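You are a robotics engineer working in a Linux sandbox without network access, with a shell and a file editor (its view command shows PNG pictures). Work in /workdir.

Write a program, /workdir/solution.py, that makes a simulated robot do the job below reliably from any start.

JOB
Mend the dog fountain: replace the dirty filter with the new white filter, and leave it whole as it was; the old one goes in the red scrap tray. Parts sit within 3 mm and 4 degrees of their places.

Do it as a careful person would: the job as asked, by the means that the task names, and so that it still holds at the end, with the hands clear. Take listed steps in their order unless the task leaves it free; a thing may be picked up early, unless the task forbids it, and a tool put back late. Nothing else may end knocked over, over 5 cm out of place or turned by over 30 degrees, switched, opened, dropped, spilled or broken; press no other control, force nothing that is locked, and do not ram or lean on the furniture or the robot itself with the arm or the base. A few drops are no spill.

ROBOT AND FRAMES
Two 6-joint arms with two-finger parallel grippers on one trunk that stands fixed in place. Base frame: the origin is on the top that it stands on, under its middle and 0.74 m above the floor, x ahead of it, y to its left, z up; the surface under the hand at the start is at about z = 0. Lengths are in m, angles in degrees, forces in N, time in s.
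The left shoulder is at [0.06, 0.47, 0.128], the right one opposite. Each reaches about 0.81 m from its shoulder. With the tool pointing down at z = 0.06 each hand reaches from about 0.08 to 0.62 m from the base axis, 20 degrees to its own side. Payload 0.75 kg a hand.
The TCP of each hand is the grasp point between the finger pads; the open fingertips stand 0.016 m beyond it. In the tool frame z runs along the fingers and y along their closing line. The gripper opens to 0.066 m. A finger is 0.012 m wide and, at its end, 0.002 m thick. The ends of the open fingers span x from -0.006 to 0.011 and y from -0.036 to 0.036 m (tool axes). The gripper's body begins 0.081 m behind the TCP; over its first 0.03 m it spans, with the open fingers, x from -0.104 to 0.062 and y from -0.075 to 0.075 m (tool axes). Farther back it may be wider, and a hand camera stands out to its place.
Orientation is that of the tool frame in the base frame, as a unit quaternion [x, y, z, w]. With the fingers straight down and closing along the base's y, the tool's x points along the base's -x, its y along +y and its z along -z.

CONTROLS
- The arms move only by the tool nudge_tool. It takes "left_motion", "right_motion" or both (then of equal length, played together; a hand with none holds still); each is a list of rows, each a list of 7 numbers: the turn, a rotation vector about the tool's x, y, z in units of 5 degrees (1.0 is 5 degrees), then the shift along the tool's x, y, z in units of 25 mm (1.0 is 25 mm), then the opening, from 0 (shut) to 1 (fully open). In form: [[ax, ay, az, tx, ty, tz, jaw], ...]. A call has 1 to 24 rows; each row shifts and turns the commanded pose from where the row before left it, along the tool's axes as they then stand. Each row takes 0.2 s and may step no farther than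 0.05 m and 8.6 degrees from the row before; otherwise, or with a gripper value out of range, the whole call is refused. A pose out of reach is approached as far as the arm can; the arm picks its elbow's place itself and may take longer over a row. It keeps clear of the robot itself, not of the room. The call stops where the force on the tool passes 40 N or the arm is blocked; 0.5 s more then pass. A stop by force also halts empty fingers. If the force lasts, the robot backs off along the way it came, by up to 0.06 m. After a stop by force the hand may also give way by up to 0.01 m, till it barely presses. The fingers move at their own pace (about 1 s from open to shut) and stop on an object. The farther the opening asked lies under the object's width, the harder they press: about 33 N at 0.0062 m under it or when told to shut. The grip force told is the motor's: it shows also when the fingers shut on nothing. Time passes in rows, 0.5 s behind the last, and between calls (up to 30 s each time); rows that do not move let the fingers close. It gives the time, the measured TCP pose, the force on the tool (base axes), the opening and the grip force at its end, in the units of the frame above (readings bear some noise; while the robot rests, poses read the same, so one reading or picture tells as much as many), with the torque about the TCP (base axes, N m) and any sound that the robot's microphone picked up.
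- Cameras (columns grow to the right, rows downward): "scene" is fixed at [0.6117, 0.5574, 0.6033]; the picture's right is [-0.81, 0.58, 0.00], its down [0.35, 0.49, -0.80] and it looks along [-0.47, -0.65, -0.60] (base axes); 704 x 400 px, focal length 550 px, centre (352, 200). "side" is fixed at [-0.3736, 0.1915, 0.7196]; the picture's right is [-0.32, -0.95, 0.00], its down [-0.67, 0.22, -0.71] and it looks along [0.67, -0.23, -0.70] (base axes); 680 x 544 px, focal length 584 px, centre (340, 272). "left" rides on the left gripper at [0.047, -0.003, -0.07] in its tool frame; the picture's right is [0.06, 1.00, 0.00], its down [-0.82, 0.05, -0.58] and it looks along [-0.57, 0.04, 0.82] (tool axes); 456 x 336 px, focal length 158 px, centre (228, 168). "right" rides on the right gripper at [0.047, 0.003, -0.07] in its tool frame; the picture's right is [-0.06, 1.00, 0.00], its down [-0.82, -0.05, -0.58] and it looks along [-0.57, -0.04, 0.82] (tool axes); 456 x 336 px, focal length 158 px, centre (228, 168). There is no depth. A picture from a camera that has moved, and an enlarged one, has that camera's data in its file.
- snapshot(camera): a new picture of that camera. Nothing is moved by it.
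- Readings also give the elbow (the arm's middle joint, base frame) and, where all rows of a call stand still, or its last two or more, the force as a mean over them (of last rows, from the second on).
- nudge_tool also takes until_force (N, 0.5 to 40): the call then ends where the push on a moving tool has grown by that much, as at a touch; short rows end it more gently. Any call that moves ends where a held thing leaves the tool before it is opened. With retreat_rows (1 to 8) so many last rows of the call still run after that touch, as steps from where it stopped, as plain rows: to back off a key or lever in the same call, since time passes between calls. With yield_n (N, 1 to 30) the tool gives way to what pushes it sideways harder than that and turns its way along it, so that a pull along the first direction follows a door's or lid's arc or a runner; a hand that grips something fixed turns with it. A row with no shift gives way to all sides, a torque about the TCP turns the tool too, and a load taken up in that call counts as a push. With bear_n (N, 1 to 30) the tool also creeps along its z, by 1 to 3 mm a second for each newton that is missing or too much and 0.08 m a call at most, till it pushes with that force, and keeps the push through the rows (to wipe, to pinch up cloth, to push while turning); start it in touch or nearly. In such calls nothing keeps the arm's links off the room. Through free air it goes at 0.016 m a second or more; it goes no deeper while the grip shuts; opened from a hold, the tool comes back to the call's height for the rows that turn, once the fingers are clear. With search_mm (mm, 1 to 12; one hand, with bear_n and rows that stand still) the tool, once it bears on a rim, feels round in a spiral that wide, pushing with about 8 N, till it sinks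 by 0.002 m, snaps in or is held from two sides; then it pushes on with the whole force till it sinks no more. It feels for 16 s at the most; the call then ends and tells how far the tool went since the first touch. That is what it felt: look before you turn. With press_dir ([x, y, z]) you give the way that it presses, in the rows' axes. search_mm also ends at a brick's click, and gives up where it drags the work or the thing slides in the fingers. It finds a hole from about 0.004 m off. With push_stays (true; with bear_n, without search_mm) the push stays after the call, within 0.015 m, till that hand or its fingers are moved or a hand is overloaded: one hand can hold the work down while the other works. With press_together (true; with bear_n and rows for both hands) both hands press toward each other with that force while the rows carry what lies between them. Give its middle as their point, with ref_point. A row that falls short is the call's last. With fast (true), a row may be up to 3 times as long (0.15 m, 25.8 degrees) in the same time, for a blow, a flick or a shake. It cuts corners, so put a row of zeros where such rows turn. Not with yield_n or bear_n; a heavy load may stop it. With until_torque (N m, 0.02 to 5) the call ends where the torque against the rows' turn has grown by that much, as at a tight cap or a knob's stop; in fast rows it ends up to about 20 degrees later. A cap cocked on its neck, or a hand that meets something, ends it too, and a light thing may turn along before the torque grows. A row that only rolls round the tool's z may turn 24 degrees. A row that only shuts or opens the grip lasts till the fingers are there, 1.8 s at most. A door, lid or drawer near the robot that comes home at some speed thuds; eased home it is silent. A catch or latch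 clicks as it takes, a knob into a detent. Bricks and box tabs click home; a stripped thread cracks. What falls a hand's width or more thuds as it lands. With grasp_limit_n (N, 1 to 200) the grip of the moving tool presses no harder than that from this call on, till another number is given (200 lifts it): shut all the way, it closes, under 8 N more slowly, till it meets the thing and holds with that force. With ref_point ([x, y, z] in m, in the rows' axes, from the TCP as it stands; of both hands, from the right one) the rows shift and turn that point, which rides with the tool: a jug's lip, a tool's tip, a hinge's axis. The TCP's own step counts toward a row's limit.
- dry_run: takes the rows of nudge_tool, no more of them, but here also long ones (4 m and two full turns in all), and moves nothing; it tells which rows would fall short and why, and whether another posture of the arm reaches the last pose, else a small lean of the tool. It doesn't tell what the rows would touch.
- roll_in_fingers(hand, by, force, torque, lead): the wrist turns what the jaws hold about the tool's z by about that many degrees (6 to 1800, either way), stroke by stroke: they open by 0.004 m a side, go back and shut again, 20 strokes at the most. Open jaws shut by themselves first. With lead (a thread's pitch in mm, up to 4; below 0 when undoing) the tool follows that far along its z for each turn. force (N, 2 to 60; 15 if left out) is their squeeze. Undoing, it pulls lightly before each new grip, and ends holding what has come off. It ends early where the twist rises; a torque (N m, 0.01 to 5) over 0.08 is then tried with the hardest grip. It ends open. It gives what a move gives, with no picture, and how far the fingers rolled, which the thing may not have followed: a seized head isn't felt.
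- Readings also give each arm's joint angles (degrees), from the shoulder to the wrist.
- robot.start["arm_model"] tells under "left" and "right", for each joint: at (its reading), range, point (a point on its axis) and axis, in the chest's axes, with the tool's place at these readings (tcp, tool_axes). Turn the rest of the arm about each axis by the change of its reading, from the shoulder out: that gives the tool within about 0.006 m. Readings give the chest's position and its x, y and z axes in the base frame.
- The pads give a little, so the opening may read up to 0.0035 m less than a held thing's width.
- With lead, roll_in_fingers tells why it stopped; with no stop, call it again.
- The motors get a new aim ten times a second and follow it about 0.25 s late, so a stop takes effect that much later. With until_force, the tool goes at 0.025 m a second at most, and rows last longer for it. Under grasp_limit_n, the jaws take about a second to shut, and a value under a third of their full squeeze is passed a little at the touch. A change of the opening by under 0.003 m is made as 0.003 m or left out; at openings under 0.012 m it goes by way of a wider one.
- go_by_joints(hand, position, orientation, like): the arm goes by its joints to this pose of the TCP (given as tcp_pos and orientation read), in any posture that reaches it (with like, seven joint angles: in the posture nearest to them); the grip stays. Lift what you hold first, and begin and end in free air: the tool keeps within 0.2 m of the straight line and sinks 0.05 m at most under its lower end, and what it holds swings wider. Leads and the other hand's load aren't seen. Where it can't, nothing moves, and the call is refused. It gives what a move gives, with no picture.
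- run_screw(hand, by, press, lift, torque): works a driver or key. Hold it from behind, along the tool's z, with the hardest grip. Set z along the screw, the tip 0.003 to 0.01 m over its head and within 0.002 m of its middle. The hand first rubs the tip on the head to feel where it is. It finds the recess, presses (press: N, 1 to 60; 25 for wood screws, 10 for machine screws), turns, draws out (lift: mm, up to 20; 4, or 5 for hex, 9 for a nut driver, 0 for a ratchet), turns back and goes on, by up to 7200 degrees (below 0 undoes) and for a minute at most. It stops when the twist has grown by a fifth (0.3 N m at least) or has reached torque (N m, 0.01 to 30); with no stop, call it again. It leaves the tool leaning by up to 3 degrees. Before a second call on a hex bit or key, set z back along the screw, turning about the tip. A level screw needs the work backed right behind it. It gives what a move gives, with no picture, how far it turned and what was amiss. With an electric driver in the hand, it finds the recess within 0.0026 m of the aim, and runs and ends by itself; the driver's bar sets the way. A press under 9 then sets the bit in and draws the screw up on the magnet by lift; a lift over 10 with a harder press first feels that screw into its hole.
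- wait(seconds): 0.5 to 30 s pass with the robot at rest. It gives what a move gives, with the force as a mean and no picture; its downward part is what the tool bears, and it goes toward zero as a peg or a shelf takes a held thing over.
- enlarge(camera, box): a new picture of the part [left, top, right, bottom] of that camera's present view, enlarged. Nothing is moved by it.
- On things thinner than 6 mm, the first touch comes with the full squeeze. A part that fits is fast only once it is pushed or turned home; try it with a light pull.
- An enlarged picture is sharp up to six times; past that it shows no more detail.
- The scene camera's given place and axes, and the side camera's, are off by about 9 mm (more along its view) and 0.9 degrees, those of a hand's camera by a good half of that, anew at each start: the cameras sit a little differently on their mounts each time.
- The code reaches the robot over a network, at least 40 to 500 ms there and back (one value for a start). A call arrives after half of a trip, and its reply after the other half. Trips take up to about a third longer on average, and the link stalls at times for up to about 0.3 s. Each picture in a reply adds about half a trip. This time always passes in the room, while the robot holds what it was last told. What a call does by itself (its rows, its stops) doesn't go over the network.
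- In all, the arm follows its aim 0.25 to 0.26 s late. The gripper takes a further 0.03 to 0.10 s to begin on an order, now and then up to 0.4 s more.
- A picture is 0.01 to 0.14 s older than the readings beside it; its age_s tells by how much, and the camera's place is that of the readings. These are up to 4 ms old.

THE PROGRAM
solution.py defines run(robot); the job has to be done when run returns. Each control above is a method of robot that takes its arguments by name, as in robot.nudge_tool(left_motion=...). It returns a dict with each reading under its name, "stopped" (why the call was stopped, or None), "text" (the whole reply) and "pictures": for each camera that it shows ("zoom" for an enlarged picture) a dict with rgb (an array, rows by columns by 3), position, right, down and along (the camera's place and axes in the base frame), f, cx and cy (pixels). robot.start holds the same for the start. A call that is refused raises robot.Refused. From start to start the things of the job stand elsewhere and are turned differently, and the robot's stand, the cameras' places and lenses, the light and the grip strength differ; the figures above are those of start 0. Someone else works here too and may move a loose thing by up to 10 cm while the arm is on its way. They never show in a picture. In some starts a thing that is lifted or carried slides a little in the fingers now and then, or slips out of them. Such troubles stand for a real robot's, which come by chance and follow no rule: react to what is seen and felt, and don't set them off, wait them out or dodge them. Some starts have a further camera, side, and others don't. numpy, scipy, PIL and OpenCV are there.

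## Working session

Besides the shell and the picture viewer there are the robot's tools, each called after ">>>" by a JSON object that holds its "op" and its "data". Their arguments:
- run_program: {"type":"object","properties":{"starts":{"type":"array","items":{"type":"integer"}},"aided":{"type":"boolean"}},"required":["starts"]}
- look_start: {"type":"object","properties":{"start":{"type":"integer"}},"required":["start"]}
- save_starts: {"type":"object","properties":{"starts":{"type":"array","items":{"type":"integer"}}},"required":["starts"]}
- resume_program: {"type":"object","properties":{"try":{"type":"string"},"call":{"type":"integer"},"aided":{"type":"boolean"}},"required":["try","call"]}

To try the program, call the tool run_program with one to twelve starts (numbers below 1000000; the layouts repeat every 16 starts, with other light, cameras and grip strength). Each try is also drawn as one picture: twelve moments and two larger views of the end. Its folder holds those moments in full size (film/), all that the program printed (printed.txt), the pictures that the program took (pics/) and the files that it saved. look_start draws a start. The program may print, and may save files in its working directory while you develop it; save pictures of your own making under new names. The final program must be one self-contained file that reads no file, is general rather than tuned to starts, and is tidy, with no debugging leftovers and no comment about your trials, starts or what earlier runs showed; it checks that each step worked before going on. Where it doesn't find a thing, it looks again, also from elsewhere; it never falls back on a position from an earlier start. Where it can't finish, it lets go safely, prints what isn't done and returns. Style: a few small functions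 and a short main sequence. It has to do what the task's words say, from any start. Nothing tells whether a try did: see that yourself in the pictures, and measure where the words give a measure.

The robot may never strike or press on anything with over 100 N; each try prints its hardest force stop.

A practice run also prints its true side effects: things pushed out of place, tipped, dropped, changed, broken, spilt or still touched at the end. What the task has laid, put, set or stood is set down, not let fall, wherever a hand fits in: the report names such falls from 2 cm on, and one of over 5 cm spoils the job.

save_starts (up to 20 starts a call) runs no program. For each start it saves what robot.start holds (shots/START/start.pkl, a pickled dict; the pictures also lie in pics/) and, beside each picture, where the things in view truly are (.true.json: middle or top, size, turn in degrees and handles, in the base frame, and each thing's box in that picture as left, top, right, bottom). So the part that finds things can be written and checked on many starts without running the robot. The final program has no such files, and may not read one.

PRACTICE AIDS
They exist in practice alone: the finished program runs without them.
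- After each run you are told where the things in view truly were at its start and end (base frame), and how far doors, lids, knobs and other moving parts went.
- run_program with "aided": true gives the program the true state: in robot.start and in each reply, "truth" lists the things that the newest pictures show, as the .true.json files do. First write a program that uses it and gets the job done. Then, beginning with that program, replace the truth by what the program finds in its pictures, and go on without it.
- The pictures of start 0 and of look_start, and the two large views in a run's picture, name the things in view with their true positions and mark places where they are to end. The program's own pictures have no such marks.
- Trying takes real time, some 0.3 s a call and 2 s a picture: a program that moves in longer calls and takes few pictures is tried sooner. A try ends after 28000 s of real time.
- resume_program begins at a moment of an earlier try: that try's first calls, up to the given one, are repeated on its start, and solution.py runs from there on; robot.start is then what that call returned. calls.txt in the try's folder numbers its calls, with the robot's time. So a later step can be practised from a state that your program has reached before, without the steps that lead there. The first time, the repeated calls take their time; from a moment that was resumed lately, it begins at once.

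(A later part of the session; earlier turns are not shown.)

```bash
cd /workdir/dev; wc -l *.py; cat p1_vision.py
```

```text
   33 hooks.py
   45 lib0.py
   31 m1.py
   32 m2.py
   27 m3.py
   24 m4.py
   29 m5.py
   11 mont.py
  270 p1_vision.py
  165 p2_hand.py
  153 p3_try.py
    9 t2.py
   25 tv.py
   24 vt.py
  878 total
"""Replace the filter of the dog fountain."""
from dataclasses import dataclass, field

import cv2
import numpy as np
from scipy import ndimage
from scipy.spatial.transform import Rotation

MM = 0.001
UP = np.array([0.0, 0.0, 1.0])


def unit(v):
    return v / np.linalg.norm(v)


def flat(v):
    return np.asarray(v) * [1, 1, 0]


def gap(a, b):
    """Distance between two points, seen from above."""
    return np.linalg.norm(flat(a - b))


def angle(a, b):
    return np.degrees(np.arccos(np.clip(a @ b, -1, 1)))


def swing(a, b):
    """The shortest rotation that takes direction a to direction b."""
    return Rotation.align_vectors([b], [a])[0]


def spokes(axis, count, phase=0.0):
    """Directions spread evenly round an axis."""
    first = unit(np.cross(axis, [0.31, 0.95, 0.04]))
    turn = phase + np.arange(count) * 2 * np.pi / count
    return np.outer(np.cos(turn), first) + np.outer(np.sin(turn), np.cross(axis, first))


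# ---------------------------------------------------------------- the parts

@dataclass
class Pose:
    """Where a round part is: the middle of its underside and its axis; how well a picture bore that out."""
    foot: np.ndarray
    axis: np.ndarray = field(default_factory=lambda: UP)
    score: float = 0.0

    def at(self, height):
        return self.foot + height * self.axis


@dataclass
class Part:
    """A body of revolution. Lengths in the profile and the rings are in mm."""
    name: str
    profile: list       # (radius, height) round its outline
    rings: list         # further edges: (radius, height, lip that they are seen through, darker inside)
    seat: float = 0.0   # height of its underside in the fountain
    hold: float = 0.0   # height of the fingertips over its underside in a grip
    width: float = 0.0  # opening of the fingers in a grip

    @property
    def radius(self):
        return max(r for r, _ in self.profile) * MM

    @property
    def height(self):
        return max(z for _, z in self.profile) * MM

    def cloud(self, pose):
        out = spokes(pose.axis, 96)
        return np.vstack([pose.at(z * MM) + r * MM * out for r, z in self.profile])

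    def edges(self, view, pose):
        """Points on the edges that the view should show, their normals in the picture, and which are darker inside."""
        cloud = self.cloud(pose)
        cloud = cloud[view.depth(cloud) > 0.01]
        normals = [spokes(UP, 72)[:, :2]]
        points = [cloud[np.argmax(view.project(cloud) @ normals[0].T, axis=0)]]
        darker = [np.zeros(72, bool)]
        eye = (view.origin - pose.foot) @ pose.axis
        for r, z, lip, dark in self.rings:
            if (eye > z * MM) != (z > 0):
                continue
            out = spokes(pose.axis, 16 if r < 10 else 48)
            ring = pose.at(z * MM) + r * MM * out
            seen = view.depth(ring) > 0.01
            if lip:
                through = ring + (view.origin - ring) * (lip[1] - z) * MM / (eye - z * MM)
                seen &= np.linalg.norm(through - pose.at(lip[1] * MM), axis=1) < lip[0] * MM
            ring, out = ring[seen], out[seen]
            along = view.project(ring + 1e-4 * np.cross(pose.axis, out)) - view.project(ring)
            normal = along[:, ::-1] * [-1, 1] / np.linalg.norm(along, axis=1, keepdims=True)
            points.append(ring)
            normals.append(normal if z > 0 else -normal)
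            darker.append(np.full(len(ring), dark))
        return np.vstack(points), np.vstack(normals), np.concatenate(darker)


FILTER_PROFILE = [(27, 0), (27, 20)]
FILTER_RINGS = [(27, 20, None, False), (7, 18.6, (8.5, 20), True)]
BELL = Part("bell", [(27, 0), (27, 12), (26.2, 15.4), (23.8, 18.6), (19.5, 21.6), (13, 24.1), (3, 25.7)],
            [(3, 25.7, None, True), (8, -0.1, None, True)], seat=0.1175, hold=0.005, width=0.053)
DISH = Part("dish", [(89, 0), (89, 3.2)], [], seat=0.062, hold=0.012, width=0.039)
NEW_FILTER = Part("white filter", FILTER_PROFILE, FILTER_RINGS, seat=0.040, hold=0.007, width=0.053)
OLD_FILTER = Part("dirty filter", FILTER_PROFILE, FILTER_RINGS + [(23.8, 20, None, True)], 0.040, 0.007, 0.053)
BOWL = Part("bowl", [(85.5, 0), (96, 62), (96, 70), (95, 72)], [(92.8, 72, None, False)])
OPEN_BOWL = Part("bowl", BOWL.profile, BOWL.rings + [(80, 62, (93, 72), True)])
HOLE_COUNT, HOLE_CIRCLE, HOLE_RADIUS = 24, 0.072, 0.0023    # the drain holes of the dish
STEM_TOP, SPOUT_TOP, SPOUT_HEIGHT = 0.078, 0.129, 0.067


# ---------------------------------------------------------------- seeing

def sample(image, pixels):
    xy = np.float32(pixels).reshape(-1, pixels.shape[-2], 2)
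    values = cv2.remap(image, xy[..., 0], xy[..., 1], cv2.INTER_LINEAR, borderMode=cv2.BORDER_REPLICATE)
    return values.reshape(pixels.shape[:-1] + image.shape[2:])


class View:
    """A picture with its camera."""

    def __init__(self, picture):
        self.origin = np.array(picture["position"], float)
        self.axes = Rotation.from_matrix([picture[k] for k in ("right", "down", "along")]).as_matrix()
        self.f = picture["f"]
        self.centre = np.array([picture["cx"], picture["cy"]]) - 0.5
        self.image = cv2.GaussianBlur(np.log(np.float32(picture["rgb"]) + 15), (0, 0), 0.7)
        self.slope = [cv2.Sobel(self.image, cv2.CV_32F, dx, 1 - dx, scale=1 / 8) for dx in (1, 0)]
        self.clear = np.zeros(self.image.shape[:2], np.float32)
        self.clear[2:-2, 2:-2] = 1

    def depth(self, points):
        return (points - self.origin) @ self.axes[2]

    def project(self, points):
        local = (points - self.origin) @ self.axes.T
        return self.centre + self.f * local[..., :2] / np.maximum(local[..., 2:], 1e-3)

    def rays(self, pixels):
        return np.c_[(pixels - self.centre) / self.f, np.ones(len(pixels))] @ self.axes

    def hide(self, points):
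        """Disregard what a convex thing covers."""
        hull = cv2.convexHull(np.int32(np.round(self.project(points))))
        cv2.fillConvexPoly(self.clear, hull, 0)
        cv2.polylines(self.clear, [hull], True, 0, 5)

    def jacobian(self, points, pivot):
        """How the pixels of points move with a shift and with a turn about the pivot."""
        local = (self.project(points) - self.centre) / self.f
        shift = (self.axes[:2] - local[:, :, None] * self.axes[2]) * (self.f / self.depth(points))[:, None, None]
        return np.concatenate([shift, np.cross((points - pivot)[:, None], shift)], axis=2)

    def nearest_edges(self, pixels, normals, darker, reach):
        """How far along each normal the likeliest edge lies, and its strength from 0 to 1."""
        steps = np.linspace(-2.5 * reach - 1, 2.5 * reach + 1, 2 * int(min(4 * reach + 2, 40)) + 1)
        at = pixels[:, None] + steps[:, None] * normals[:, None]
        dx, dy = (sample(s, at) for s in self.slope)
        across = dx * normals[:, :1, None] + dy * normals[:, 1:, None]
        size = np.linalg.norm(across, axis=2)
        strength = size / (size + 0.05) * (size ** 2 / ((dx ** 2 + dy ** 2).sum(2) + 1e-9)) ** 2
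        strength *= (sample(self.clear, at) > 0.99) & ~(darker[:, None] & (across.sum(2) < 0))
        peak = (size[:, 1:-1] >= size[:, :-2]) & (size[:, 1:-1] > size[:, 2:])
        strength = strength[:, 1:-1] * peak
        row, best = np.arange(len(pixels)), np.argmax(strength * np.exp(-0.5 * (steps[1:-1] / reach) ** 2), axis=1)
        before, here, after = (size[row, best + k] for k in range(3))
        between = np.clip(0.5 * (before - after) / np.minimum(before - 2 * here + after, -1e-9), -1, 1)
        return steps[best + 1] + between * (steps[1] - steps[0]), strength[row, best]


def solve(rows, offsets, weights, tolerance, pose, guess, slack):
    """One robust step from the pose toward the picture, held to the guess within slack (m, degrees)."""
    stiffness = np.repeat([1 / slack[0], 1 / np.radians(slack[1])], 3) ** 2
    back = np.r_[guess.foot - pose.foot, np.cross(pose.axis, guess.axis)]
    step, trust = np.zeros(6), weights
    for _ in range(5):
        step = np.linalg.solve((rows.T * trust) @ rows + np.diag(stiffness), (rows.T * trust) @ offsets + stiffness * back)
        trust = weights / (1 + ((offsets - rows @ step) / tolerance) ** 2) ** 2
    return step


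def fit_edges(view, part, guess, reach=0.004, slack=(0.015, 8)):
    """Fit the part's edges to the picture; the score is the share of them that is found."""
    pose, scale = guess, view.f / max(view.depth(guess.at(part.height)), 0.02)
    fine = max(1.0, 0.4 * MM * scale)
    for width in np.r_[np.geomspace(max(reach * scale, fine), fine, 7), fine, fine]:
        if view.depth(pose.at(part.height)) < 0.02:
            return Pose(guess.foot, guess.axis)
        points, normals, darker = part.edges(view, pose)
        seen = sample(view.clear, view.project(points)) > 0.99
        if seen.sum() < 0.2 * len(points):
            return Pose(guess.foot, guess.axis)
        points, normals, darker = points[seen], normals[seen], darker[seen]
        offsets, strength = view.nearest_edges(view.project(points), normals, darker, width)
        rows = np.einsum("nk,nkj->nj", normals, view.jacobian(points, pose.foot))
        step = solve(rows, offsets, strength * (1 + darker) / width ** 2, width, pose, guess, slack)
        pose = Pose(pose.foot + step[:3], Rotation.from_rotvec(step[3:]).apply(pose.axis))
    found = (abs(offsets) < fine) & (strength > 0.25)
    pose.score = min(found.mean(), 0.3 + found[darker].mean()) if darker.any() else found.mean()
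    return pose


def dark_spots(view, pose, half):
    """Pixels of the dark spots of a drain hole's size in the plane of the dish."""
    cell, (first, second) = 0.0008, spokes(pose.axis, 4)[:2]
    ticks = np.arange(-half, half, cell)
    pixels = view.project(pose.at(DISH.height) + ticks[:, None, None] * first + ticks[:, None] * second)
    grey = cv2.GaussianBlur(sample(view.image.mean(2), pixels), (0, 0), 0.8)
    dark = cv2.morphologyEx(grey, cv2.MORPH_BLACKHAT, np.ones((11, 11), np.uint8))
    labels, count = ndimage.label((dark > 0.12) & (dark > 0.5 * ndimage.maximum_filter(dark, 9)))
    clear, spots = sample(view.clear, pixels) > 0.99, []
    for label, box in enumerate(ndimage.find_objects(labels), 1):
        blob = labels[box] == label
        if 4 <= min(blob.shape) and max(blob.shape) <= 10 and blob.mean() > 0.55 and clear[box].all():
            spots.append(np.average(pixels[box][blob], axis=0, weights=dark[box][blob]))
    return np.reshape(spots, (-1, 2))


def hole_circle(xy):
    """The middle of the circle of drain holes among points in its plane, and which points lie on it."""
    a, b, c = np.random.default_rng(0).choice(xy, (3, 1500))
    b, c = b - a, c - a
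    middles = a + (abs(b) ** 2 * c - abs(c) ** 2 * b) / (np.conj(b) * c - b * np.conj(c) + 1e-12)
    radii = abs(middles - a)
    on = (abs(abs(xy - middles[:, None]) - radii[:, None]) < 0.002) & (abs(radii / HOLE_CIRCLE - 1) < 0.25)[:, None]
    best = np.argmax(on.sum(1))
    return middles[best], on[best]


def fit_dish(view, guess, reach=0.03):
    """Fit the dish by its drain holes; the score is the share of the holes in view that is found."""
    spots = dark_spots(view, guess, HOLE_CIRCLE + reach + 0.01)
    if len(spots) < 6:
        return Pose(guess.foot, guess.axis)
    top, rays, (first, second) = guess.at(DISH.height), view.rays(spots), spokes(guess.axis, 4)[:2]
    hits = view.origin - top + rays * ((top - view.origin) @ guess.axis / (rays @ guess.axis))[:, None]
    xy = hits @ first + 1j * (hits @ second)
    middle, on = hole_circle(xy)
    if on.sum() < 6:
        return Pose(guess.foot, guess.axis)
    phase = np.angle(np.exp(1j * HOLE_COUNT * np.angle(xy[on] - middle)).sum()) / HOLE_COUNT
    top = top + middle.real * first + middle.imag * second
    top = view.origin + (top - view.origin) * HOLE_CIRCLE / np.mean(abs(xy[on] - middle))
    pose, out = Pose(top - DISH.height * guess.axis, guess.axis), spokes(guess.axis, HOLE_COUNT, phase)
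    for width in np.geomspace(0.004, 0.0007, 8):
        holes = pose.at(DISH.height) + HOLE_CIRCLE * out
        holes = holes[sample(view.clear, view.project(holes)) > 0.99]
        if len(holes) < 6:
            return Pose(guess.foot, guess.axis)
        offsets = spots - view.project(holes)[:, None]
        offsets = offsets[np.arange(len(holes)), np.argmin(np.linalg.norm(offsets, axis=2), axis=1)]
        miss = np.linalg.norm(offsets, axis=1) * view.depth(holes) / view.f
        rows = view.jacobian(holes, pose.foot).reshape(-1, 6)
        step = solve(rows, offsets.ravel(), np.repeat(10.0 * (miss < 2 * width), 2),
                     width * view.f / view.depth(holes).mean(), pose, guess, (0.1, 30))
        turn = Rotation.from_rotvec(step[3:])
        pose, out = Pose(pose.foot + step[:3], turn.apply(pose.axis)), turn.apply(out)
    found = (miss < 0.0007).sum()
    pose.score = found / len(holes) if found >= 6 else 0.0
    return pose


def fit(view, part, guess, **options):
    return fit_dish(view, guess) if part is DISH else fit_edges(view, part, guess, **options)
```

```bash
cd /workdir/dev; cat p2_hand.py p3_try.py hooks.py
```

```text
# ---------------------------------------------------------------- the hands

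TIP = np.array([0.004, 0.0, 0.016])     # middle of the fingertips, in the tool frame
TIP_CORNER = np.array([0.0095, 0.033, 0.016])
FINGER = MM * np.array([[11, -0.5, 17], [11, 3, 17], [-2, -0.5, 17], [20, 8, -28], [20, 50, -28],
                        [20, 50, -55], [-30, 50, -55], [-30, 3, -45]])
WRIST_LENGTH, ARM_REACH = 0.216, 0.575


class Trouble(Exception):
    """A step did not work; it may be tried again."""


def close_up(robot, camera, view, point, radius):
    """A picture of what lies within the radius round a point; view tells how the camera stands now."""
    size = np.array(view.image.shape[1::-1])
    share = max(2.3 * radius * view.f / max(view.depth(point), 0.01) / size[1], 1 / 6)
    if share > 0.8:
        return View(robot.snapshot(camera=camera)["pictures"][camera])
    corner = np.clip(view.project(point) - share * size / 2, 0, size * (1 - share))
    box = [int(v) for v in (*corner, *(corner + share * size))]
    return View(robot.enlarge(camera=camera, box=box)["pictures"]["zoom"])


class Hand:
    """One arm. Its places are those of the fingertips; its axes are the read ones less the droop that was seen."""

    def __init__(self, robot, name):
        self.robot, self.name, self.reading = robot, name, robot.start
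        self.shoulder = np.add(robot.start["chest position"], robot.start["arm_model"][name]["point"][1])
        self.jaw = 1.0
        self.held = None                    # the part in the fingers
        self.grip = None                    # and its pose in the tool frame
        self.droop = Rotation.identity()    # in the axes of the arm's upright plane
        self.mount = np.zeros(3)            # how far the camera sits from its given place
        self.lens = View(robot.start["pictures"][name])
        self.camera = self.read_axes.inv().apply([self.lens.origin - self.tcp, *self.lens.axes])

    @property
    def tcp(self):
        return np.array(self.reading[f"{self.name}_tcp_pos"])

    @property
    def read_axes(self):
        return Rotation.from_quat(self.reading[f"{self.name}_orientation"])

    @property
    def opening(self):
        return self.reading[f"{self.name}_grip_width"]

    @property
    def axes(self):
        return self.correction(self.tcp) * self.read_axes

    @property
    def tip(self):
        return self.tcp + self.axes.apply(TIP)

    @property
    def load(self):
        """The pose of the held part."""
        return Pose(self.tcp + self.axes.apply(self.grip.foot), self.axes.apply(self.grip.axis))

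    def note_grip(self, pose):
        self.grip = Pose(*self.axes.inv().apply([pose.foot - self.tcp, pose.axis]))

    def facing(self, point):
        x, y, _ = point - self.shoulder
        return Rotation.from_euler("z", np.arctan2(y, x))

    def correction(self, point):
        return self.facing(point) * self.droop * self.facing(point).inv()

    def stance(self, point, lean=0.0):
        """Fingers down, closing across the arm, leaning away from the shoulder."""
        return self.facing(point) * Rotation.from_euler("y", 180 - lean, degrees=True)

    def lean_for(self, point):
        """The least lean with which the fingertips reach the point."""
        for lean in range(0, 45, 3):
            if np.linalg.norm(point - self.stance(point, lean).apply([0, 0, WRIST_LENGTH]) - self.shoulder) < ARM_REACH:
                break
        return lean

    def rows(self, tip, axes, step):
        goal = tip - axes.apply(TIP)
        turn = (self.read_axes.inv() * self.correction(goal).inv() * axes).as_rotvec()
        count = int(max(np.linalg.norm(goal - self.tcp) / step, np.degrees(np.linalg.norm(turn)) / 6)) + 1
        shifts = (self.read_axes * Rotation.from_rotvec(np.outer(np.arange(count), turn / count))).inv().apply(goal - self.tcp)
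        return [[*map(float, np.degrees(turn) / 5 / count), *map(float, s / 0.025 / count), self.jaw] for s in shifts]

    def nudge(self, rows, **options):
        for first in range(0, len(rows), 24):
            self.reading = self.robot.nudge_tool(**{f"{self.name}_motion": rows[first:first + 24]}, **options)
            if self.held and self.opening < self.held.width - 0.012:
                part, self.held = self.held, None
                raise Trouble(f"the {part.name} slipped out of the fingers")
            if self.reading["stopped"]:
                return False
        return True

    def move(self, tip, axes=None, within=0.012, step=0.025):
        """Go in a straight line, then make up for what the soft joints fell short by."""
        axes = self.axes if axes is None else axes
        for _ in range(6):
            if not self.nudge(self.rows(tip, axes, step)):
                raise Trouble(f"the {self.name} arm was stopped: {self.reading['stopped']}")
            if np.linalg.norm(self.tip - tip) < within:
                return
        if np.linalg.norm(self.tip - tip) > 0.015:
            raise Trouble(f"the {self.name} hand does not get to its place")

    def carry(self, foot, axis=UP, **options):
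        """Bring the held part to a pose; the hand swings round with the arm."""
        turn = self.facing(foot) * self.facing(self.load.foot).inv()
        turn = swing(turn.apply(self.load.axis), axis) * turn
        self.move(foot + turn.apply(self.tip - self.load.foot), turn * self.axes, **options)

    def set_jaw(self, jaw):
        self.jaw = jaw
        self.nudge([[0, 0, 0, 0, 0, 0, jaw]])

    def mounted(self, view):
        view.origin = self.tcp + self.axes.apply(self.camera[0] + self.mount)
        view.axes = self.axes.apply(self.camera[1:])
        return view

    def look(self, point=None, radius=1.0):
        point = self.tip if point is None else point
        view = self.mounted(close_up(self.robot, self.name, self.mounted(self.lens), point, radius))
        for side in (-1, 1):
            view.hide(self.tcp + self.axes.apply((FINGER + [0, self.opening / 2, 0]) * [1, side, 1]))
        return view

    def level_by(self, pose):
        """Learn the droop from the seen pose of a part that stands level, and return that pose put right."""
        turn, facing = swing(pose.axis, UP), self.facing(self.tcp)
        self.droop = facing.inv() * turn * facing * self.droop
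        return Pose(self.tcp + turn.apply(pose.foot - self.tcp), UP, pose.score)

    def find_fingertips(self):
        """Learn where the camera sits from the open fingertips, seen against something lighter."""
        corners = self.tcp + self.axes.apply(TIP_CORNER * [[1, -1, 1], [1, 1, 1]])
        view = self.look(corners.mean(0), 0.036)
        grey, expected = view.image.mean(2), view.project(corners)
        dark = grey < np.mean([np.median(grey[view.clear == 0]), np.median(grey[:int(expected[:, 1].min())])])
        labels, _ = ndimage.label(ndimage.binary_opening(dark, iterations=2))
        rows, columns = np.indices(grey.shape)
        pixels = []
        for side, corner in zip((-1, 1), expected):
            near = (np.hypot(columns - corner[0], rows - corner[1]) < 0.2 * view.f) & (side * (columns - expected[:, 0].mean()) > 0)
            finger = near & (labels == np.bincount(labels[near & (view.clear == 0)], minlength=2)[1:].argmax() + 1)
            row, column = np.unravel_index(np.argmax(np.where(finger, -0.8 * side * columns - rows, -np.inf)), grey.shape)
            pixels.append([column, row])
        across = np.cross(view.rays(np.array(pixels))[:, None], np.eye(3)).reshape(6, 3)
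        wanted = (across.reshape(2, 3, 3) @ (corners - view.origin)[:, :, None]).ravel()
        shift = np.linalg.lstsq(across, wanted, rcond=None)[0]
        mount = self.mount + self.axes.inv().apply(shift)
        good = np.linalg.norm(across @ shift - wanted) < 0.0012 and np.linalg.norm(mount) < 0.025
        log('fingertips', self.name, mount * 1000, np.linalg.norm(across @ shift - wanted) * 1000)
        if good:
            self.mount = mount
        return good


def measure(hand, part, guess, **options):
    view = hand.look(guess.at(part.height / 2), part.radius + 0.012)
    pose = fit(view, part, guess, **options)
    rec(view, part, guess, pose)
    if pose.score < 0.45:
        raise Trouble(f"the {part.name} is not where it was")
    return pose


def survey_fountain(hand, part, guess):
    spot = guess.foot + 0.21 * UP
    hand.move(flat(hand.tip) + max(hand.tip[2], 0.21) * UP)
    hand.move(spot, hand.stance(spot, hand.lean_for(spot)))
    hand.find_fingertips()
    pose = measure(hand, part, guess, reach=0.02, slack=(0.03, 10))
    pose = hand.level_by(measure(hand, part, pose))
    log('droop', hand.name, hand.droop.as_rotvec(degrees=True))
    return pose


def take(hand, part, pose, lean, top, slack=(0.01, 5)):
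    for height, within in ((top + 0.05, 0.01), (top + 0.012, 0.003), (part.hold + 0.004, 0.002)):
        hand.move(pose.at(height), swing(UP, pose.axis) * hand.stance(pose.foot, lean), within)
        pose = measure(hand, part, pose, slack=slack, reach=0.01 if height > top + 0.03 else 0.004)
    hand.move(pose.at(part.hold), swing(UP, pose.axis) * hand.stance(pose.foot, lean), 0.0012)
    hand.set_jaw(0.0)
    hand.note_grip(pose)
    log('gripped', part.name, hand.opening, hand.grip)
    if abs(hand.opening - part.width) > 0.005:
        raise Trouble('bad grip')
    hand.held = part
    see_load(hand)


def see_load(hand):
    view = hand.look()
    guess = hand.load
    pose = fit(view, hand.held, guess, slack=(0.006, 6))
    rec(view, hand.held, guess, pose)
    if pose.score > 0.45:
        hand.note_grip(pose)
    log('   grip', hand.grip, hand.opening)
    view.hide(hand.held.cloud(hand.load))
    return view


def lift(hand, height):
    start = hand.load
    while hand.load.foot[2] < height - 0.003:
        hand.carry(flat(start.foot) + min(hand.load.foot[2] + 0.008, height) * UP, start.axis, within=0.02, step=0.004)
        log('   lift', (hand.load.foot - start.foot) * 1000, hand.reading[hand.name + '_contact_force'])


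def let_go(hand, rise):
    hand.held = None
    hand.set_jaw(1.0)
    hand.move(hand.tip + rise * UP, step=0.01)


def set_down(hand, spot, rise):
    hand.carry(flat(spot) + hand.load.foot[2] * UP)
    see_load(hand)
    hand.carry(spot + 0.02 * UP, within=0.004)
    ok = hand.nudge(hand.rows(hand.tip - 0.03 * UP, hand.axes, 0.003), until_force=6)
    log('set down', hand.load, hand.reading['stopped'], hand.reading[hand.name + '_contact_force'])
    pose = hand.load
    let_go(hand, rise)
    return pose


def seat(hand, base_part, base, peg, rise):
    part = hand.held
    over = peg - base_part.seat
    end = part.seat - base_part.seat
    hand.carry(base.at(over + 0.014))
    for height, within in ((over + 0.012, 0.002), (over + 0.003, 0.0008), (over - 0.005, 0.002), (end + 0.006, 0.002), (end + 0.001, 0.002)):
        for _ in range(6):
            view = see_load(hand)
            seen = fit(view, base_part, base, slack=(0.004, 1.5))
            rec(view, base_part, base, seen)
            if seen.score > 0.4:
                base = hand.level_by(seen) if base_part is DISH else Pose(seen.foot)
            miss = base.at(height) - hand.load.foot
            log('   seat', part.name, round(height - end, 4), 'miss', miss * 1000, 'tilt', round(angle(hand.load.axis, UP), 1), hand.reading[hand.name + '_contact_force'])
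            if np.linalg.norm(flat(miss)) < within and abs(miss[2]) < 0.002:
                break
            hand.carry(base.at(height), within=0.02 if height < over else within, step=0.005)
    let_go(hand, rise)


def rest(hand):
    hand.move(flat(hand.tip) + max(hand.tip[2], 0.2) * UP)
    spot = flat(hand.shoulder) + [0.24, 0, 0.29]
    if gap(spot, hand.tip) > 0.08:
        hand.move(spot, hand.stance(spot), within=0.03, step=0.04)


def job(robot):
    hands = [Hand(robot, n) for n in ("left", "right")]
    c = Pose(flat(true('dog fountain bowl')))
    w = Pose(true('white filter') - 0.01 * UP)
    tray = flat(true('red scrap tray'))
    a = min(hands, key=lambda h: gap(h.shoulder, c.foot))
    b = min(hands, key=lambda h: gap(h.shoulder, w.foot))
    rest(hands[0] if a is hands[1] else hands[1])
    famA = w.foot[1] > 0
    dish_spot = c.foot + ([0.15, -0.17, 0] if famA else [-0.19, -0.1, 0]); bell_spot = c.foot + ([-0.03, -0.18, 0] if famA else [0.0, -0.17, 0])
    if not famA: dish_spot = np.array([-0.05, -0.2, 0]); bell_spot = np.array([0.2, -0.31, 0])
    dish = survey_fountain(a, DISH, Pose(c.at(DISH.seat)))
    look_round(a)
    floor = dish.foot[2] - DISH.seat
    take(a, BELL, Pose(dish.at(BELL.seat - DISH.seat)), 0, BELL.height, slack=(0.004, 2))
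    lift(a, floor + SPOUT_TOP + 0.012)
    bell = set_down(a, bell_spot + floor * UP, 0.16)
    a.move(dish.at(0.11), a.stance(dish.foot))
    take(a, DISH, dish, 0, SPOUT_HEIGHT)
    lift(a, floor + STEM_TOP + 0.014)
    parked = set_down(a, dish_spot + floor * UP, 0.12)
    if b is not a:
        rest(a)
    bowl = survey_fountain(b, OPEN_BOWL, Pose(flat(true('dog fountain bowl'))))
    lean = b.lean_for(bowl.at(0.12))
    log('lean', lean)
    take(b, OLD_FILTER, Pose(bowl.at(0.04)), lean, 0.038, slack=(0.004, 1.5))
    lift(b, bowl.foot[2] + STEM_TOP + 0.012)
    set_down(b, flat(true('red scrap tray')) + (bowl.foot[2] + 0.004) * UP, 0.1)
    take(b, NEW_FILTER, Pose(true('white filter') - 0.01 * UP), lean, 0.02, slack=(0.02, 12))
    lift(b, bowl.foot[2] + STEM_TOP + 0.014)
    seat(b, OPEN_BOWL, bowl, STEM_TOP, 0.09)
    if b is not a:
        rest(b)
    bowl = survey_fountain(a, OPEN_BOWL, Pose(flat(true('dog fountain bowl'))))
    take(a, DISH, Pose(parked.foot), 0, SPOUT_HEIGHT)
    lift(a, bowl.foot[2] + STEM_TOP + 0.014)
    a.carry(bowl.at(STEM_TOP + 0.014) + 0.11 * unit(flat(a.tip - bowl.foot)))
    view = see_load(a); seen = fit(view, OPEN_BOWL, bowl, slack=(0.005, 1.5)); rec(view, OPEN_BOWL, bowl, seen)
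    seat(a, BOWL, bowl, STEM_TOP, 0.10)
    dish = survey_fountain(a, DISH, Pose(bowl.at(DISH.seat)))
    a.move(bell.at(0.17), a.stance(bell.foot))
    take(a, BELL, Pose(bell.foot), 0, BELL.height)
    lift(a, bowl.foot[2] + SPOUT_TOP + 0.014)
    seat(a, DISH, dish, SPOUT_TOP, 0.07)
    dish = survey_fountain(a, DISH, dish)
    rest(a)


def look_round(a):
    tip, axes = a.tip, a.axes
    spot = flat(a.shoulder) + 0.36 * unit(flat(tip - a.shoulder)) + 0.27 * UP
    a.move(spot, a.stance(spot, -10))
    rec(a.look(), DISH, Pose(spot), Pose(spot), 'round')
    a.move(tip, axes)

# ---- development hooks
import pickle, traceback
np.set_printoptions(precision=1, suppress=True, linewidth=200)
Pose.__repr__ = lambda p: f"{np.round(p.foot*1000,1)} ax{np.round(np.degrees(p.axis[:2]),1)} s{p.score:.2f}"
STATE = {'n': 0, 't': 0, 'truth': {}, 'recs': [], 'pic': None}
def log(*a): print(f"[{STATE['n']} {STATE['t']:.0f}s]", *a)
def true(name): return np.array(STATE['truth'][name]['centre'])
NAMES = {'bell': 'fountain bell', 'dish': 'fountain drinking dish', 'bowl': 'dog fountain bowl', 'white filter': 'white filter', 'dirty filter': 'dirty filter'}
def rec(view, part, guess, pose, tag=''):
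    t = STATE['truth'].get(NAMES[part.name]); extra = ''
    if t: extra = f"-true {np.round((pose.at(t['size'][2]/2)-t['centre'])*1000,1)} tilt {t['tilt']}"
    log('   fit', tag, part.name, pose, 'moved', (pose.foot - guess.foot) * 1000, extra)
    STATE['recs'].append(dict(n=STATE['n'], tag=tag, part=part.name, rings=len(part.rings), guess=(guess.foot, guess.axis), pose=(pose.foot, pose.axis, pose.score), truth=dict(STATE['truth']),
        origin=view.origin, axes=view.axes, f=view.f, centre=view.centre, clear=np.packbits(view.clear > 0), png=cv2.imencode('.png', STATE['pic'][..., ::-1])[1]))
class Spy:
    def __init__(s, r): s.r = r; s.start = r.start; s.note(r.start)
    def note(s, rep):
        STATE['t'] = rep.get('t', STATE['t'])
        for t in rep.get('truth', []): STATE['truth'][t['name']] = t
        for p in rep.get('pictures', {}).values(): STATE['pic'] = p['rgb']
    def __getattr__(s, k):
        def f(**kw):
            rep = getattr(s.r, k)(**kw); STATE['n'] += 1; s.note(rep)
            if rep.get('stopped'): log('STOPPED', rep['stopped'])
            for l in rep.get('text', '').splitlines():
                if any(w in l for w in ('sound', 'heard', 'thud', 'click', 'slid', 'short')): log('TEXT', l)
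            return rep
        return f
def run(robot):
    try: job(Spy(robot))
    except Exception: print(traceback.format_exc()[-700:])
    pickle.dump(STATE['recs'], open('recs.pkl', 'wb'))
```

```bash
cd /workdir; ls runs; cut -c1-190 runs/010_start0/printed.txt | tail -110
```

```text
002_start12
003_start15
004_start0
005_start0
006_start0
007_start0
008_start0
010_start0
[210 268s]    fit  bowl [ 200.2 -105.6   -1.1] ax[0. 0.] s0.00 moved [0. 0. 0.] -true [ 3.2 -4.6 -1.1] tilt 0
[210 268s]    seat dish 0.019 miss [ 0.7 -0.3 -0. ] tilt 0.2 [-0.2, 0.1, 0.5]
[211 268s]    fit  dish [ 199.5 -105.3   80. ] ax[ 0.1 -0.2] s0.75 moved [ 0.  -0.   0.1] -true [ 3.6 -2.3 -1. ] tilt 0
[211 268s]    grip [ 5.3 -0.1 28.5] ax[0.2 0.3] s0.00 0.0388
[211 268s]    fit  bowl [ 200.2 -105.6   -1.1] ax[0. 0.] s0.00 moved [0. 0. 0.] -true [ 3.2 -4.6 -1.1] tilt 0
[211 268s]    seat dish 0.011 miss [ 0.7 -0.3 -8.1] tilt 0.2 [-0.2, 0.1, 0.5]
[213 270s]    fit  dish [ 199.8 -105.8   71.1] ax[0.1 0.3] s0.75 moved [ 0.   0.  -0.1] -true [ 3.9 -2.7  0.1] tilt 0
[213 270s]    grip [ 5.3 -0.1 28.5] ax[0.1 0.2] s0.00 0.0388
[213 270s]    fit  bowl [ 200.2 -105.6   -1.1] ax[0. 0.] s0.00 moved [0. 0. 0.] -true [ 3.2 -4.6 -1.1] tilt 0
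[213 270s]    seat dish 0.011 miss [0.4 0.2 0.8] tilt 0.3 [0.9, 1.1, 0.1]
[214 270s]    fit  dish [ 199.9 -105.8   71.2] ax[0.1 0.2] s0.75 moved [ 0.  -0.   0.1] -true [ 3.9 -2.7  0.2] tilt 0
[214 270s]    grip [ 5.3 -0.2 28.5] ax[0.2 0.2] s0.00 0.0388
[214 270s]    fit  bowl [ 200.2 -105.6   -1.1] ax[0. 0.] s0.00 moved [0. 0. 0.] -true [ 3.2 -4.6 -1.1] tilt 0
[214 270s]    seat dish 0.006 miss [ 0.3  0.2 -4.2] tilt 0.2 [0.9, 1.1, 0.1]
[216 272s]    fit  dish [ 200.  -105.5   67.1] ax[0.2 0.4] s0.75 moved [-0.   0.  -0.1] -true [ 4.  -2.4 -0.9] tilt 0
[216 272s]    grip [ 5.3 -0.1 28.6] ax[0.1 0.3] s0.00 0.0388
[216 272s]    fit  bowl [ 200.2 -104.5   -1.8] ax[0.3 0.7] s0.62 moved [ 0.   1.1 -0.7] -true [ 3.5 -3.  -1.8] tilt 0
[216 272s]    seat dish 0.006 miss [ 0.3  1.  -0.8] tilt 0.4 [0.0, 1.1, 0.5]
[217 272s]    fit  dish [ 200.  -105.5   67.2] ax[0.1 0.3] s0.75 moved [ 0.  -0.   0.1] -true [ 4.  -2.4 -0.8] tilt 0
[217 272s]    grip [ 5.3 -0.1 28.5] ax[0.2 0.3] s0.00 0.0388
[217 272s]    fit  bowl [ 200.3 -104.3   -1.6] ax[0.2 0.5] s0.62 moved [0.  0.1 0.1] -true [ 3.4 -3.  -1.6] tilt 0
[217 272s]    seat dish 0.001 miss [ 0.3  1.2 -5.8] tilt 0.3 [0.0, 1.1, 0.5]
[219 275s]    fit  dish [ 200.3 -104.1   61.2] ax[0.  0.2] s0.75 moved [-0.1 -0.2 -0.1] -true [ 3.3 -2.  -0.8] tilt 0
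[219 275s]    grip [ 5.5 -0.1 28.6] ax[-0.4  0.3] s0.00 0.0388
[219 275s]    fit  bowl [ 200.3 -104.5   -1.9] ax[ 0.  -0.1] s0.66 moved [ 0.  -0.2 -0.3] -true [ 3.3 -3.6 -1.9] tilt 0
[219 275s]    seat dish 0.001 miss [-0.  -0.5 -0.2] tilt 0.2 [0.6, 0.9, 2.5]
[224 282s] fingertips right [4.4 2.1 2.4] 0.34630569942056877
[225 282s]    fit  dish [ 199.8 -105.2   60.7] ax[0.3 0.2] s0.96 moved [-0.4  0.4 -0.2] -true [ 2.9 -4.2 -1.3] tilt 0
[226 282s]    fit  dish [ 199.8 -105.3   60.6] ax[0.2 0.3] s1.00 moved [-0.  -0.1 -0.1] -true [ 2.8 -4.3 -1.4] tilt 0
[226 282s] droop right [ 2.4 -1.5  0. ]
[229 288s]    fit  bell [ 168.5 -280.7    0.1] ax[0.4 0.2] s1.00 moved [ 1.1 -0.3  0.3] -true [ 4.6 -2.7  0.1] tilt 0
[231 290s]    fit  bell [ 168.  -280.8   -0.3] ax[ 0.3 -0.3] s0.95 moved [-0.6 -0.1 -0.4] -true [ 4.1 -2.9 -0.3] tilt 0
[233 292s]    fit  bell [ 168.  -280.2    0.8] ax[-0.2 -1. ] s0.85 moved [0.1 0.6 1.1] -true [ 4.  -2.5  0.8] tilt 0
[240 300s] gripped bell 0.0529 [ 6.2  1.2 22.6] ax[-0.6 -0.1] s0.00
[241 300s]    fit  bell [ 168.9 -281.3    0.4] ax[-0.6 -1. ] s0.94 moved [ 0.8 -1.  -0.3] -true [ 3.7 -2.5  0.4] tilt 0
[241 300s]    grip [ 6.7 -0.  22.9] ax[-0.3  0.2] s0.00 0.0529
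[242 302s]    lift [-1.4 -0.8  5.8] [-0.9, 0.2, -3.3]
[243 304s]    lift [-0.3 -0.2 12.9] [-1.5, 0.3, -4.4]
[244 305s]    lift [-0.2 -1.  22.1] [0.9, 0.7, -4.1]
[245 307s]    lift [ 0.3 -0.  29.5] [0.8, 0.1, -3.8]
[246 308s]    lift [ 0.6  0.1 36.8] [-0.1, -0.7, -3.7]
[247 310s]    lift [ 0.4 -0.5 45.4] [1.0, 0.6, -3.7]
[248 311s]    lift [-1.1  0.3 53. ] [-0.5, -0.2, -2.5]
[249 312s]    lift [-0.5  1.  60.9] [-0.5, 0.6, -3.2]
[250 314s]    lift [ 0.2 -0.3 69.1] [1.6, -1.0, -2.9]
[251 315s]    lift [ 0.4 -0.7 77. ] [0.7, -0.4, -4.4]
[252 317s]    lift [ 0.8  1.1 84.7] [0.4, -0.6, -3.8]
[253 318s]    lift [-0.3 -0.7 93.5] [0.0, -0.1, -2.9]
[254 320s]    lift [  0.    0.1 101.7] [0.3, -0.6, -3.1]
[255 321s]    lift [ -0.6   0.2 109.9] [0.4, -0.5, -4.1]
[256 322s]    lift [  0.4  -0.5 117.1] [-0.7, -0.3, -3.2]
[257 324s]    lift [ -0.6  -0.7 125.6] [-0.4, 0.3, -3.0]
[258 325s]    lift [  0.2   0.5 134. ] [-1.1, 0.1, -3.4]
[259 326s]    lift [ -0.    0.2 141.4] [-0.7, 1.2, -2.7]
[261 329s]    fit  bell [ 202.2 -106.7  145.7] ax[-0.2 -0.5] s0.88 moved [-0.1  0.2 -0.1] -true [ 3.2 -3.8 -0.3] tilt 1
[261 329s]    grip [ 6.6  0.1 23. ] ax[-0.3  0.3] s0.00 0.0529
[261 329s]    fit  dish [ 200.8 -104.5   61. ] ax[-0.1 -0.1] s1.00 moved [ 0.1 -0.5  0.4] -true [ 3.7 -3.6 -1. ] tilt 0
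[261 329s]    seat bell 0.0235 miss [-1.6  2.  -5.6] tilt 0.4 [-1.8, -5.0, -1.8]
[263 331s]    fit  bell [ 200.8 -103.7  141. ] ax[-0.   0.1] s0.85 moved [-0.   0.1 -0. ] -true [ 3.8 -3.6 -0. ] tilt 1
[263 331s]    grip [ 6.5  0.1 23. ] ax[-0.3  0.1] s0.00 0.0529
[263 331s]    fit  dish [ 201.5 -104.4   61.1] ax[-0.1 -0.1] s0.94 moved [0.9 0.3 0. ] -true [ 4.5 -3.5 -0.9] tilt 0
[263 331s]    seat bell 0.0235 miss [ 0.5 -0.9 -0.9] tilt 0.3 [-0.9, -4.6, -1.9]
[264 331s]    fit  bell [ 200.8 -103.7  141. ] ax[0.1 0.2] s0.85 moved [-0.  0.  0.] -true [ 3.8 -3.6  0. ] tilt 1
[264 331s]    grip [ 6.5  0.1 23. ] ax[-0.3  0.1] s0.00 0.0529
[264 331s]    fit  dish [ 201.3 -104.7   61.1] ax[-0.   0.1] s1.00 moved [-0.  -0.1  0. ] -true [ 4.3 -3.7 -0.9] tilt 0
[264 331s]    seat bell 0.0145 miss [ 0.4 -0.9 -9.9] tilt 0.2 [-0.9, -4.6, -1.9]
[271 338s]    fit  bell [ 200.6 -105.8  131.8] ax[0.2 0.2] s0.87 moved [-0.   0.  -0.2] -true [ 3.6 -2.8 -0.2] tilt 1
[271 338s]    grip [ 6.5  0.1 23.2] ax[-0.4  0. ] s0.00 0.0529
[271 338s]    fit  dish [ 200.5 -104.    61.5] ax[-0.1 -0.3] s1.00 moved [-0.7  0.6  0.4] -true [ 3.5 -3.  -0.5] tilt 0
[271 338s]    seat bell 0.0145 miss [-0.2  1.5 -0.3] tilt 0.5 [-1.1, -1.1, -2.9]
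[278 345s]    fit  bell [ 199.3 -105.2  132.1] ax[0.  0.3] s0.84 moved [ 0.  -0.1  0. ] -true [ 3.3 -2.1  0.1] tilt 1
[278 345s]    grip [ 6.5  0.1 23.2] ax[-0.5  0.2] s0.00 0.0529
[278 345s]    fit  dish [ 200.5 -104.1   61.2] ax[0.2 0.1] s0.93 moved [ 0.1  0.3 -0.2] -true [ 3.5 -3.  -0.8] tilt 0
[278 345s]    seat bell 0.0145 miss [ 1.4  1.2 -0.9] tilt 0.3 [1.3, 3.3, 0.5]
[281 348s]    fit  bell [ 200.6 -103.9  131.8] ax[ 0.  -0.3] s0.82 moved [0. 0. 0.] -true [ 3.6 -3.  -0.2] tilt 1
[281 348s]    grip [ 6.5  0.  23.1] ax[-0.4  0.2] s0.00 0.0529
[281 348s]    fit  dish [ 200.5 -104.2   61.3] ax[0.1 0.1] s1.00 moved [-0.3 -0.3  0.1] -true [ 3.5 -3.2 -0.7] tilt 0
[281 348s]    seat bell 0.0145 miss [ 0.1 -0.2 -0.5] tilt 0.4 [0.4, 3.2, -0.2]
[282 348s]    fit  bell [ 200.6 -103.8  131.7] ax[-0.  -0.4] s0.85 moved [-0.   0.1 -0.1] -true [ 3.6 -2.9 -0.3] tilt 1
[282 348s]    grip [ 6.5  0.1 23.2] ax[-0.4  0.1] s0.00 0.0529
[282 348s]    fit  dish [ 200.7 -104.    61.2] ax[0.  0.1] s0.94 moved [ 0.   0.1 -0.1] -true [ 3.8 -3.  -0.8] tilt 0
[282 348s]    seat bell 0.0065 miss [ 0.2 -0.  -8.5] tilt 0.5 [0.4, 3.2, -0.2]
[284 350s]    fit  bell [ 201.9 -103.5  128.8] ax[-0.5 -0.8] s0.87 moved [-0.  -0.   0.1] -true [ 3.7 -2.7 -0.2] tilt 0
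[284 350s]    grip [ 6.5  0.1 23.2] ax[-0.4  0.2] s0.00 0.0529
[284 350s]    fit  dish [ 201.2 -103.8   61.4] ax[-0.1  0.1] s0.94 moved [ 0.4 -0.   0.2] -true [ 4.2 -2.8 -0.6] tilt 0
[284 350s]    seat bell 0.0065 miss [-0.8 -0.1 -5.4] tilt 1.0 [-0.2, 1.1, 2.1]
[286 352s]    fit  bell [ 201.4 -104.3  122.6] ax[0.1 0.2] s0.90 moved [-0.1 -0.1  0.1] -true [ 3.5 -2.2  0.6] tilt 1
[286 352s]    grip [ 6.6  0.1 23.1] ax[-0.6  0. ] s0.00 0.0529
[286 352s]    fit  dish [ 200.8 -103.9   61.3] ax[-0.1 -0.1] s1.00 moved [-0.2 -0.3 -0.1] -true [ 3.8 -2.9 -0.7] tilt 0
[286 352s]    seat bell 0.0065 miss [-0.8  0.3  0.7] tilt 0.3 [-0.4, 0.5, 1.6]
[287 352s]    fit  bell [ 201.4 -104.2  122.5] ax[0.3 0.2] s0.90 moved [-0.  0. -0.] -true [ 3.4 -2.2  0.5] tilt 1
[287 352s]    grip [ 6.6  0.1 23.1] ax[-0.6 -0.1] s0.00 0.0529
[287 352s]    fit  dish [ 200.7 -103.9   61.4] ax[0.1 0.1] s1.00 moved [0.1 0.1 0.1] -true [ 3.7 -2.9 -0.6] tilt 0
[287 352s]    seat bell 0.006 miss [-0.5  0.4  0.3] tilt 0.2 [-0.4, 0.5, 1.6]
[288 352s]    fit  bell [ 201.5 -104.3  122.6] ax[0.1 0.2] s0.85 moved [ 0. -0.  0.] -true [ 3.5 -2.2  0.6] tilt 1
[288 352s]    grip [ 6.6  0.1 23.1] ax[-0.6 -0. ] s0.00 0.0529
[288 352s]    fit  dish [ 200.9 -103.8   61.6] ax[-0.2 -0.2] s1.00 moved [0.  0.1 0.2] -true [ 3.9 -2.8 -0.4] tilt 0
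[288 352s]    seat bell 0.001 miss [-0.7  0.3 -4.5] tilt 0.5 [-0.4, 0.5, 1.6]
[290 355s]    fit  bell [ 201.7 -103.6  120.2] ax[0.4 0.1] s0.85 moved [-0.  0.  0.] -true [ 3.8 -2.6  0.2] tilt 1
[290 355s]    grip [ 6.6  0.1 23.1] ax[-0.5 -0. ] s0.00 0.0529
[290 355s]    fit  dish [ 200.6 -104.    61.6] ax[ 0.2 -0.1] s0.93 moved [-0.   0.1 -0.1] -true [ 3.7 -3.  -0.4] tilt 0
[290 355s]    seat bell 0.001 miss [-0.9 -0.4 -2.1] tilt 0.3 [1.0, 1.7, 3.2]
[292 356s]    fit  bell [ 201.9 -103.5  119.7] ax[ 0.  -0.3] s0.85 moved [-0.  0. -0.] -true [ 3.9 -2.6 -0.3] tilt 0
[292 356s]    grip [ 6.6  0.1 23.1] ax[-0.7 -0.2] s0.00 0.0529
[292 356s]    fit  dish [ 201.1 -104.2   61.5] ax[-0.1  0.1] s0.86 moved [ 0.2 -0.1 -0.1] -true [ 4.1 -3.1 -0.5] tilt 0
[292 356s]    seat bell 0.001 miss [-0.9 -0.5 -1.7] tilt 0.4 [0.6, 2.8, 10.7]
[298 364s] fingertips right [3.9 2.  3.2] 0.31226726031769325
[299 364s]    fit  dish [ 200.4 -104.3   59.6] ax[0.1 0.3] s0.96 moved [-0.2 -0.2 -1.1] -true [ 3.4 -3.2 -2.4] tilt 0
[300 364s]    fit  dish [ 200.4 -104.4   59.4] ax[0.1 0.2] s1.00 moved [-0.  -0.1 -0.2] -true [ 3.4 -3.4 -2.6] tilt 0
[300 364s] droop right [ 2.5 -1.5  0. ]
```

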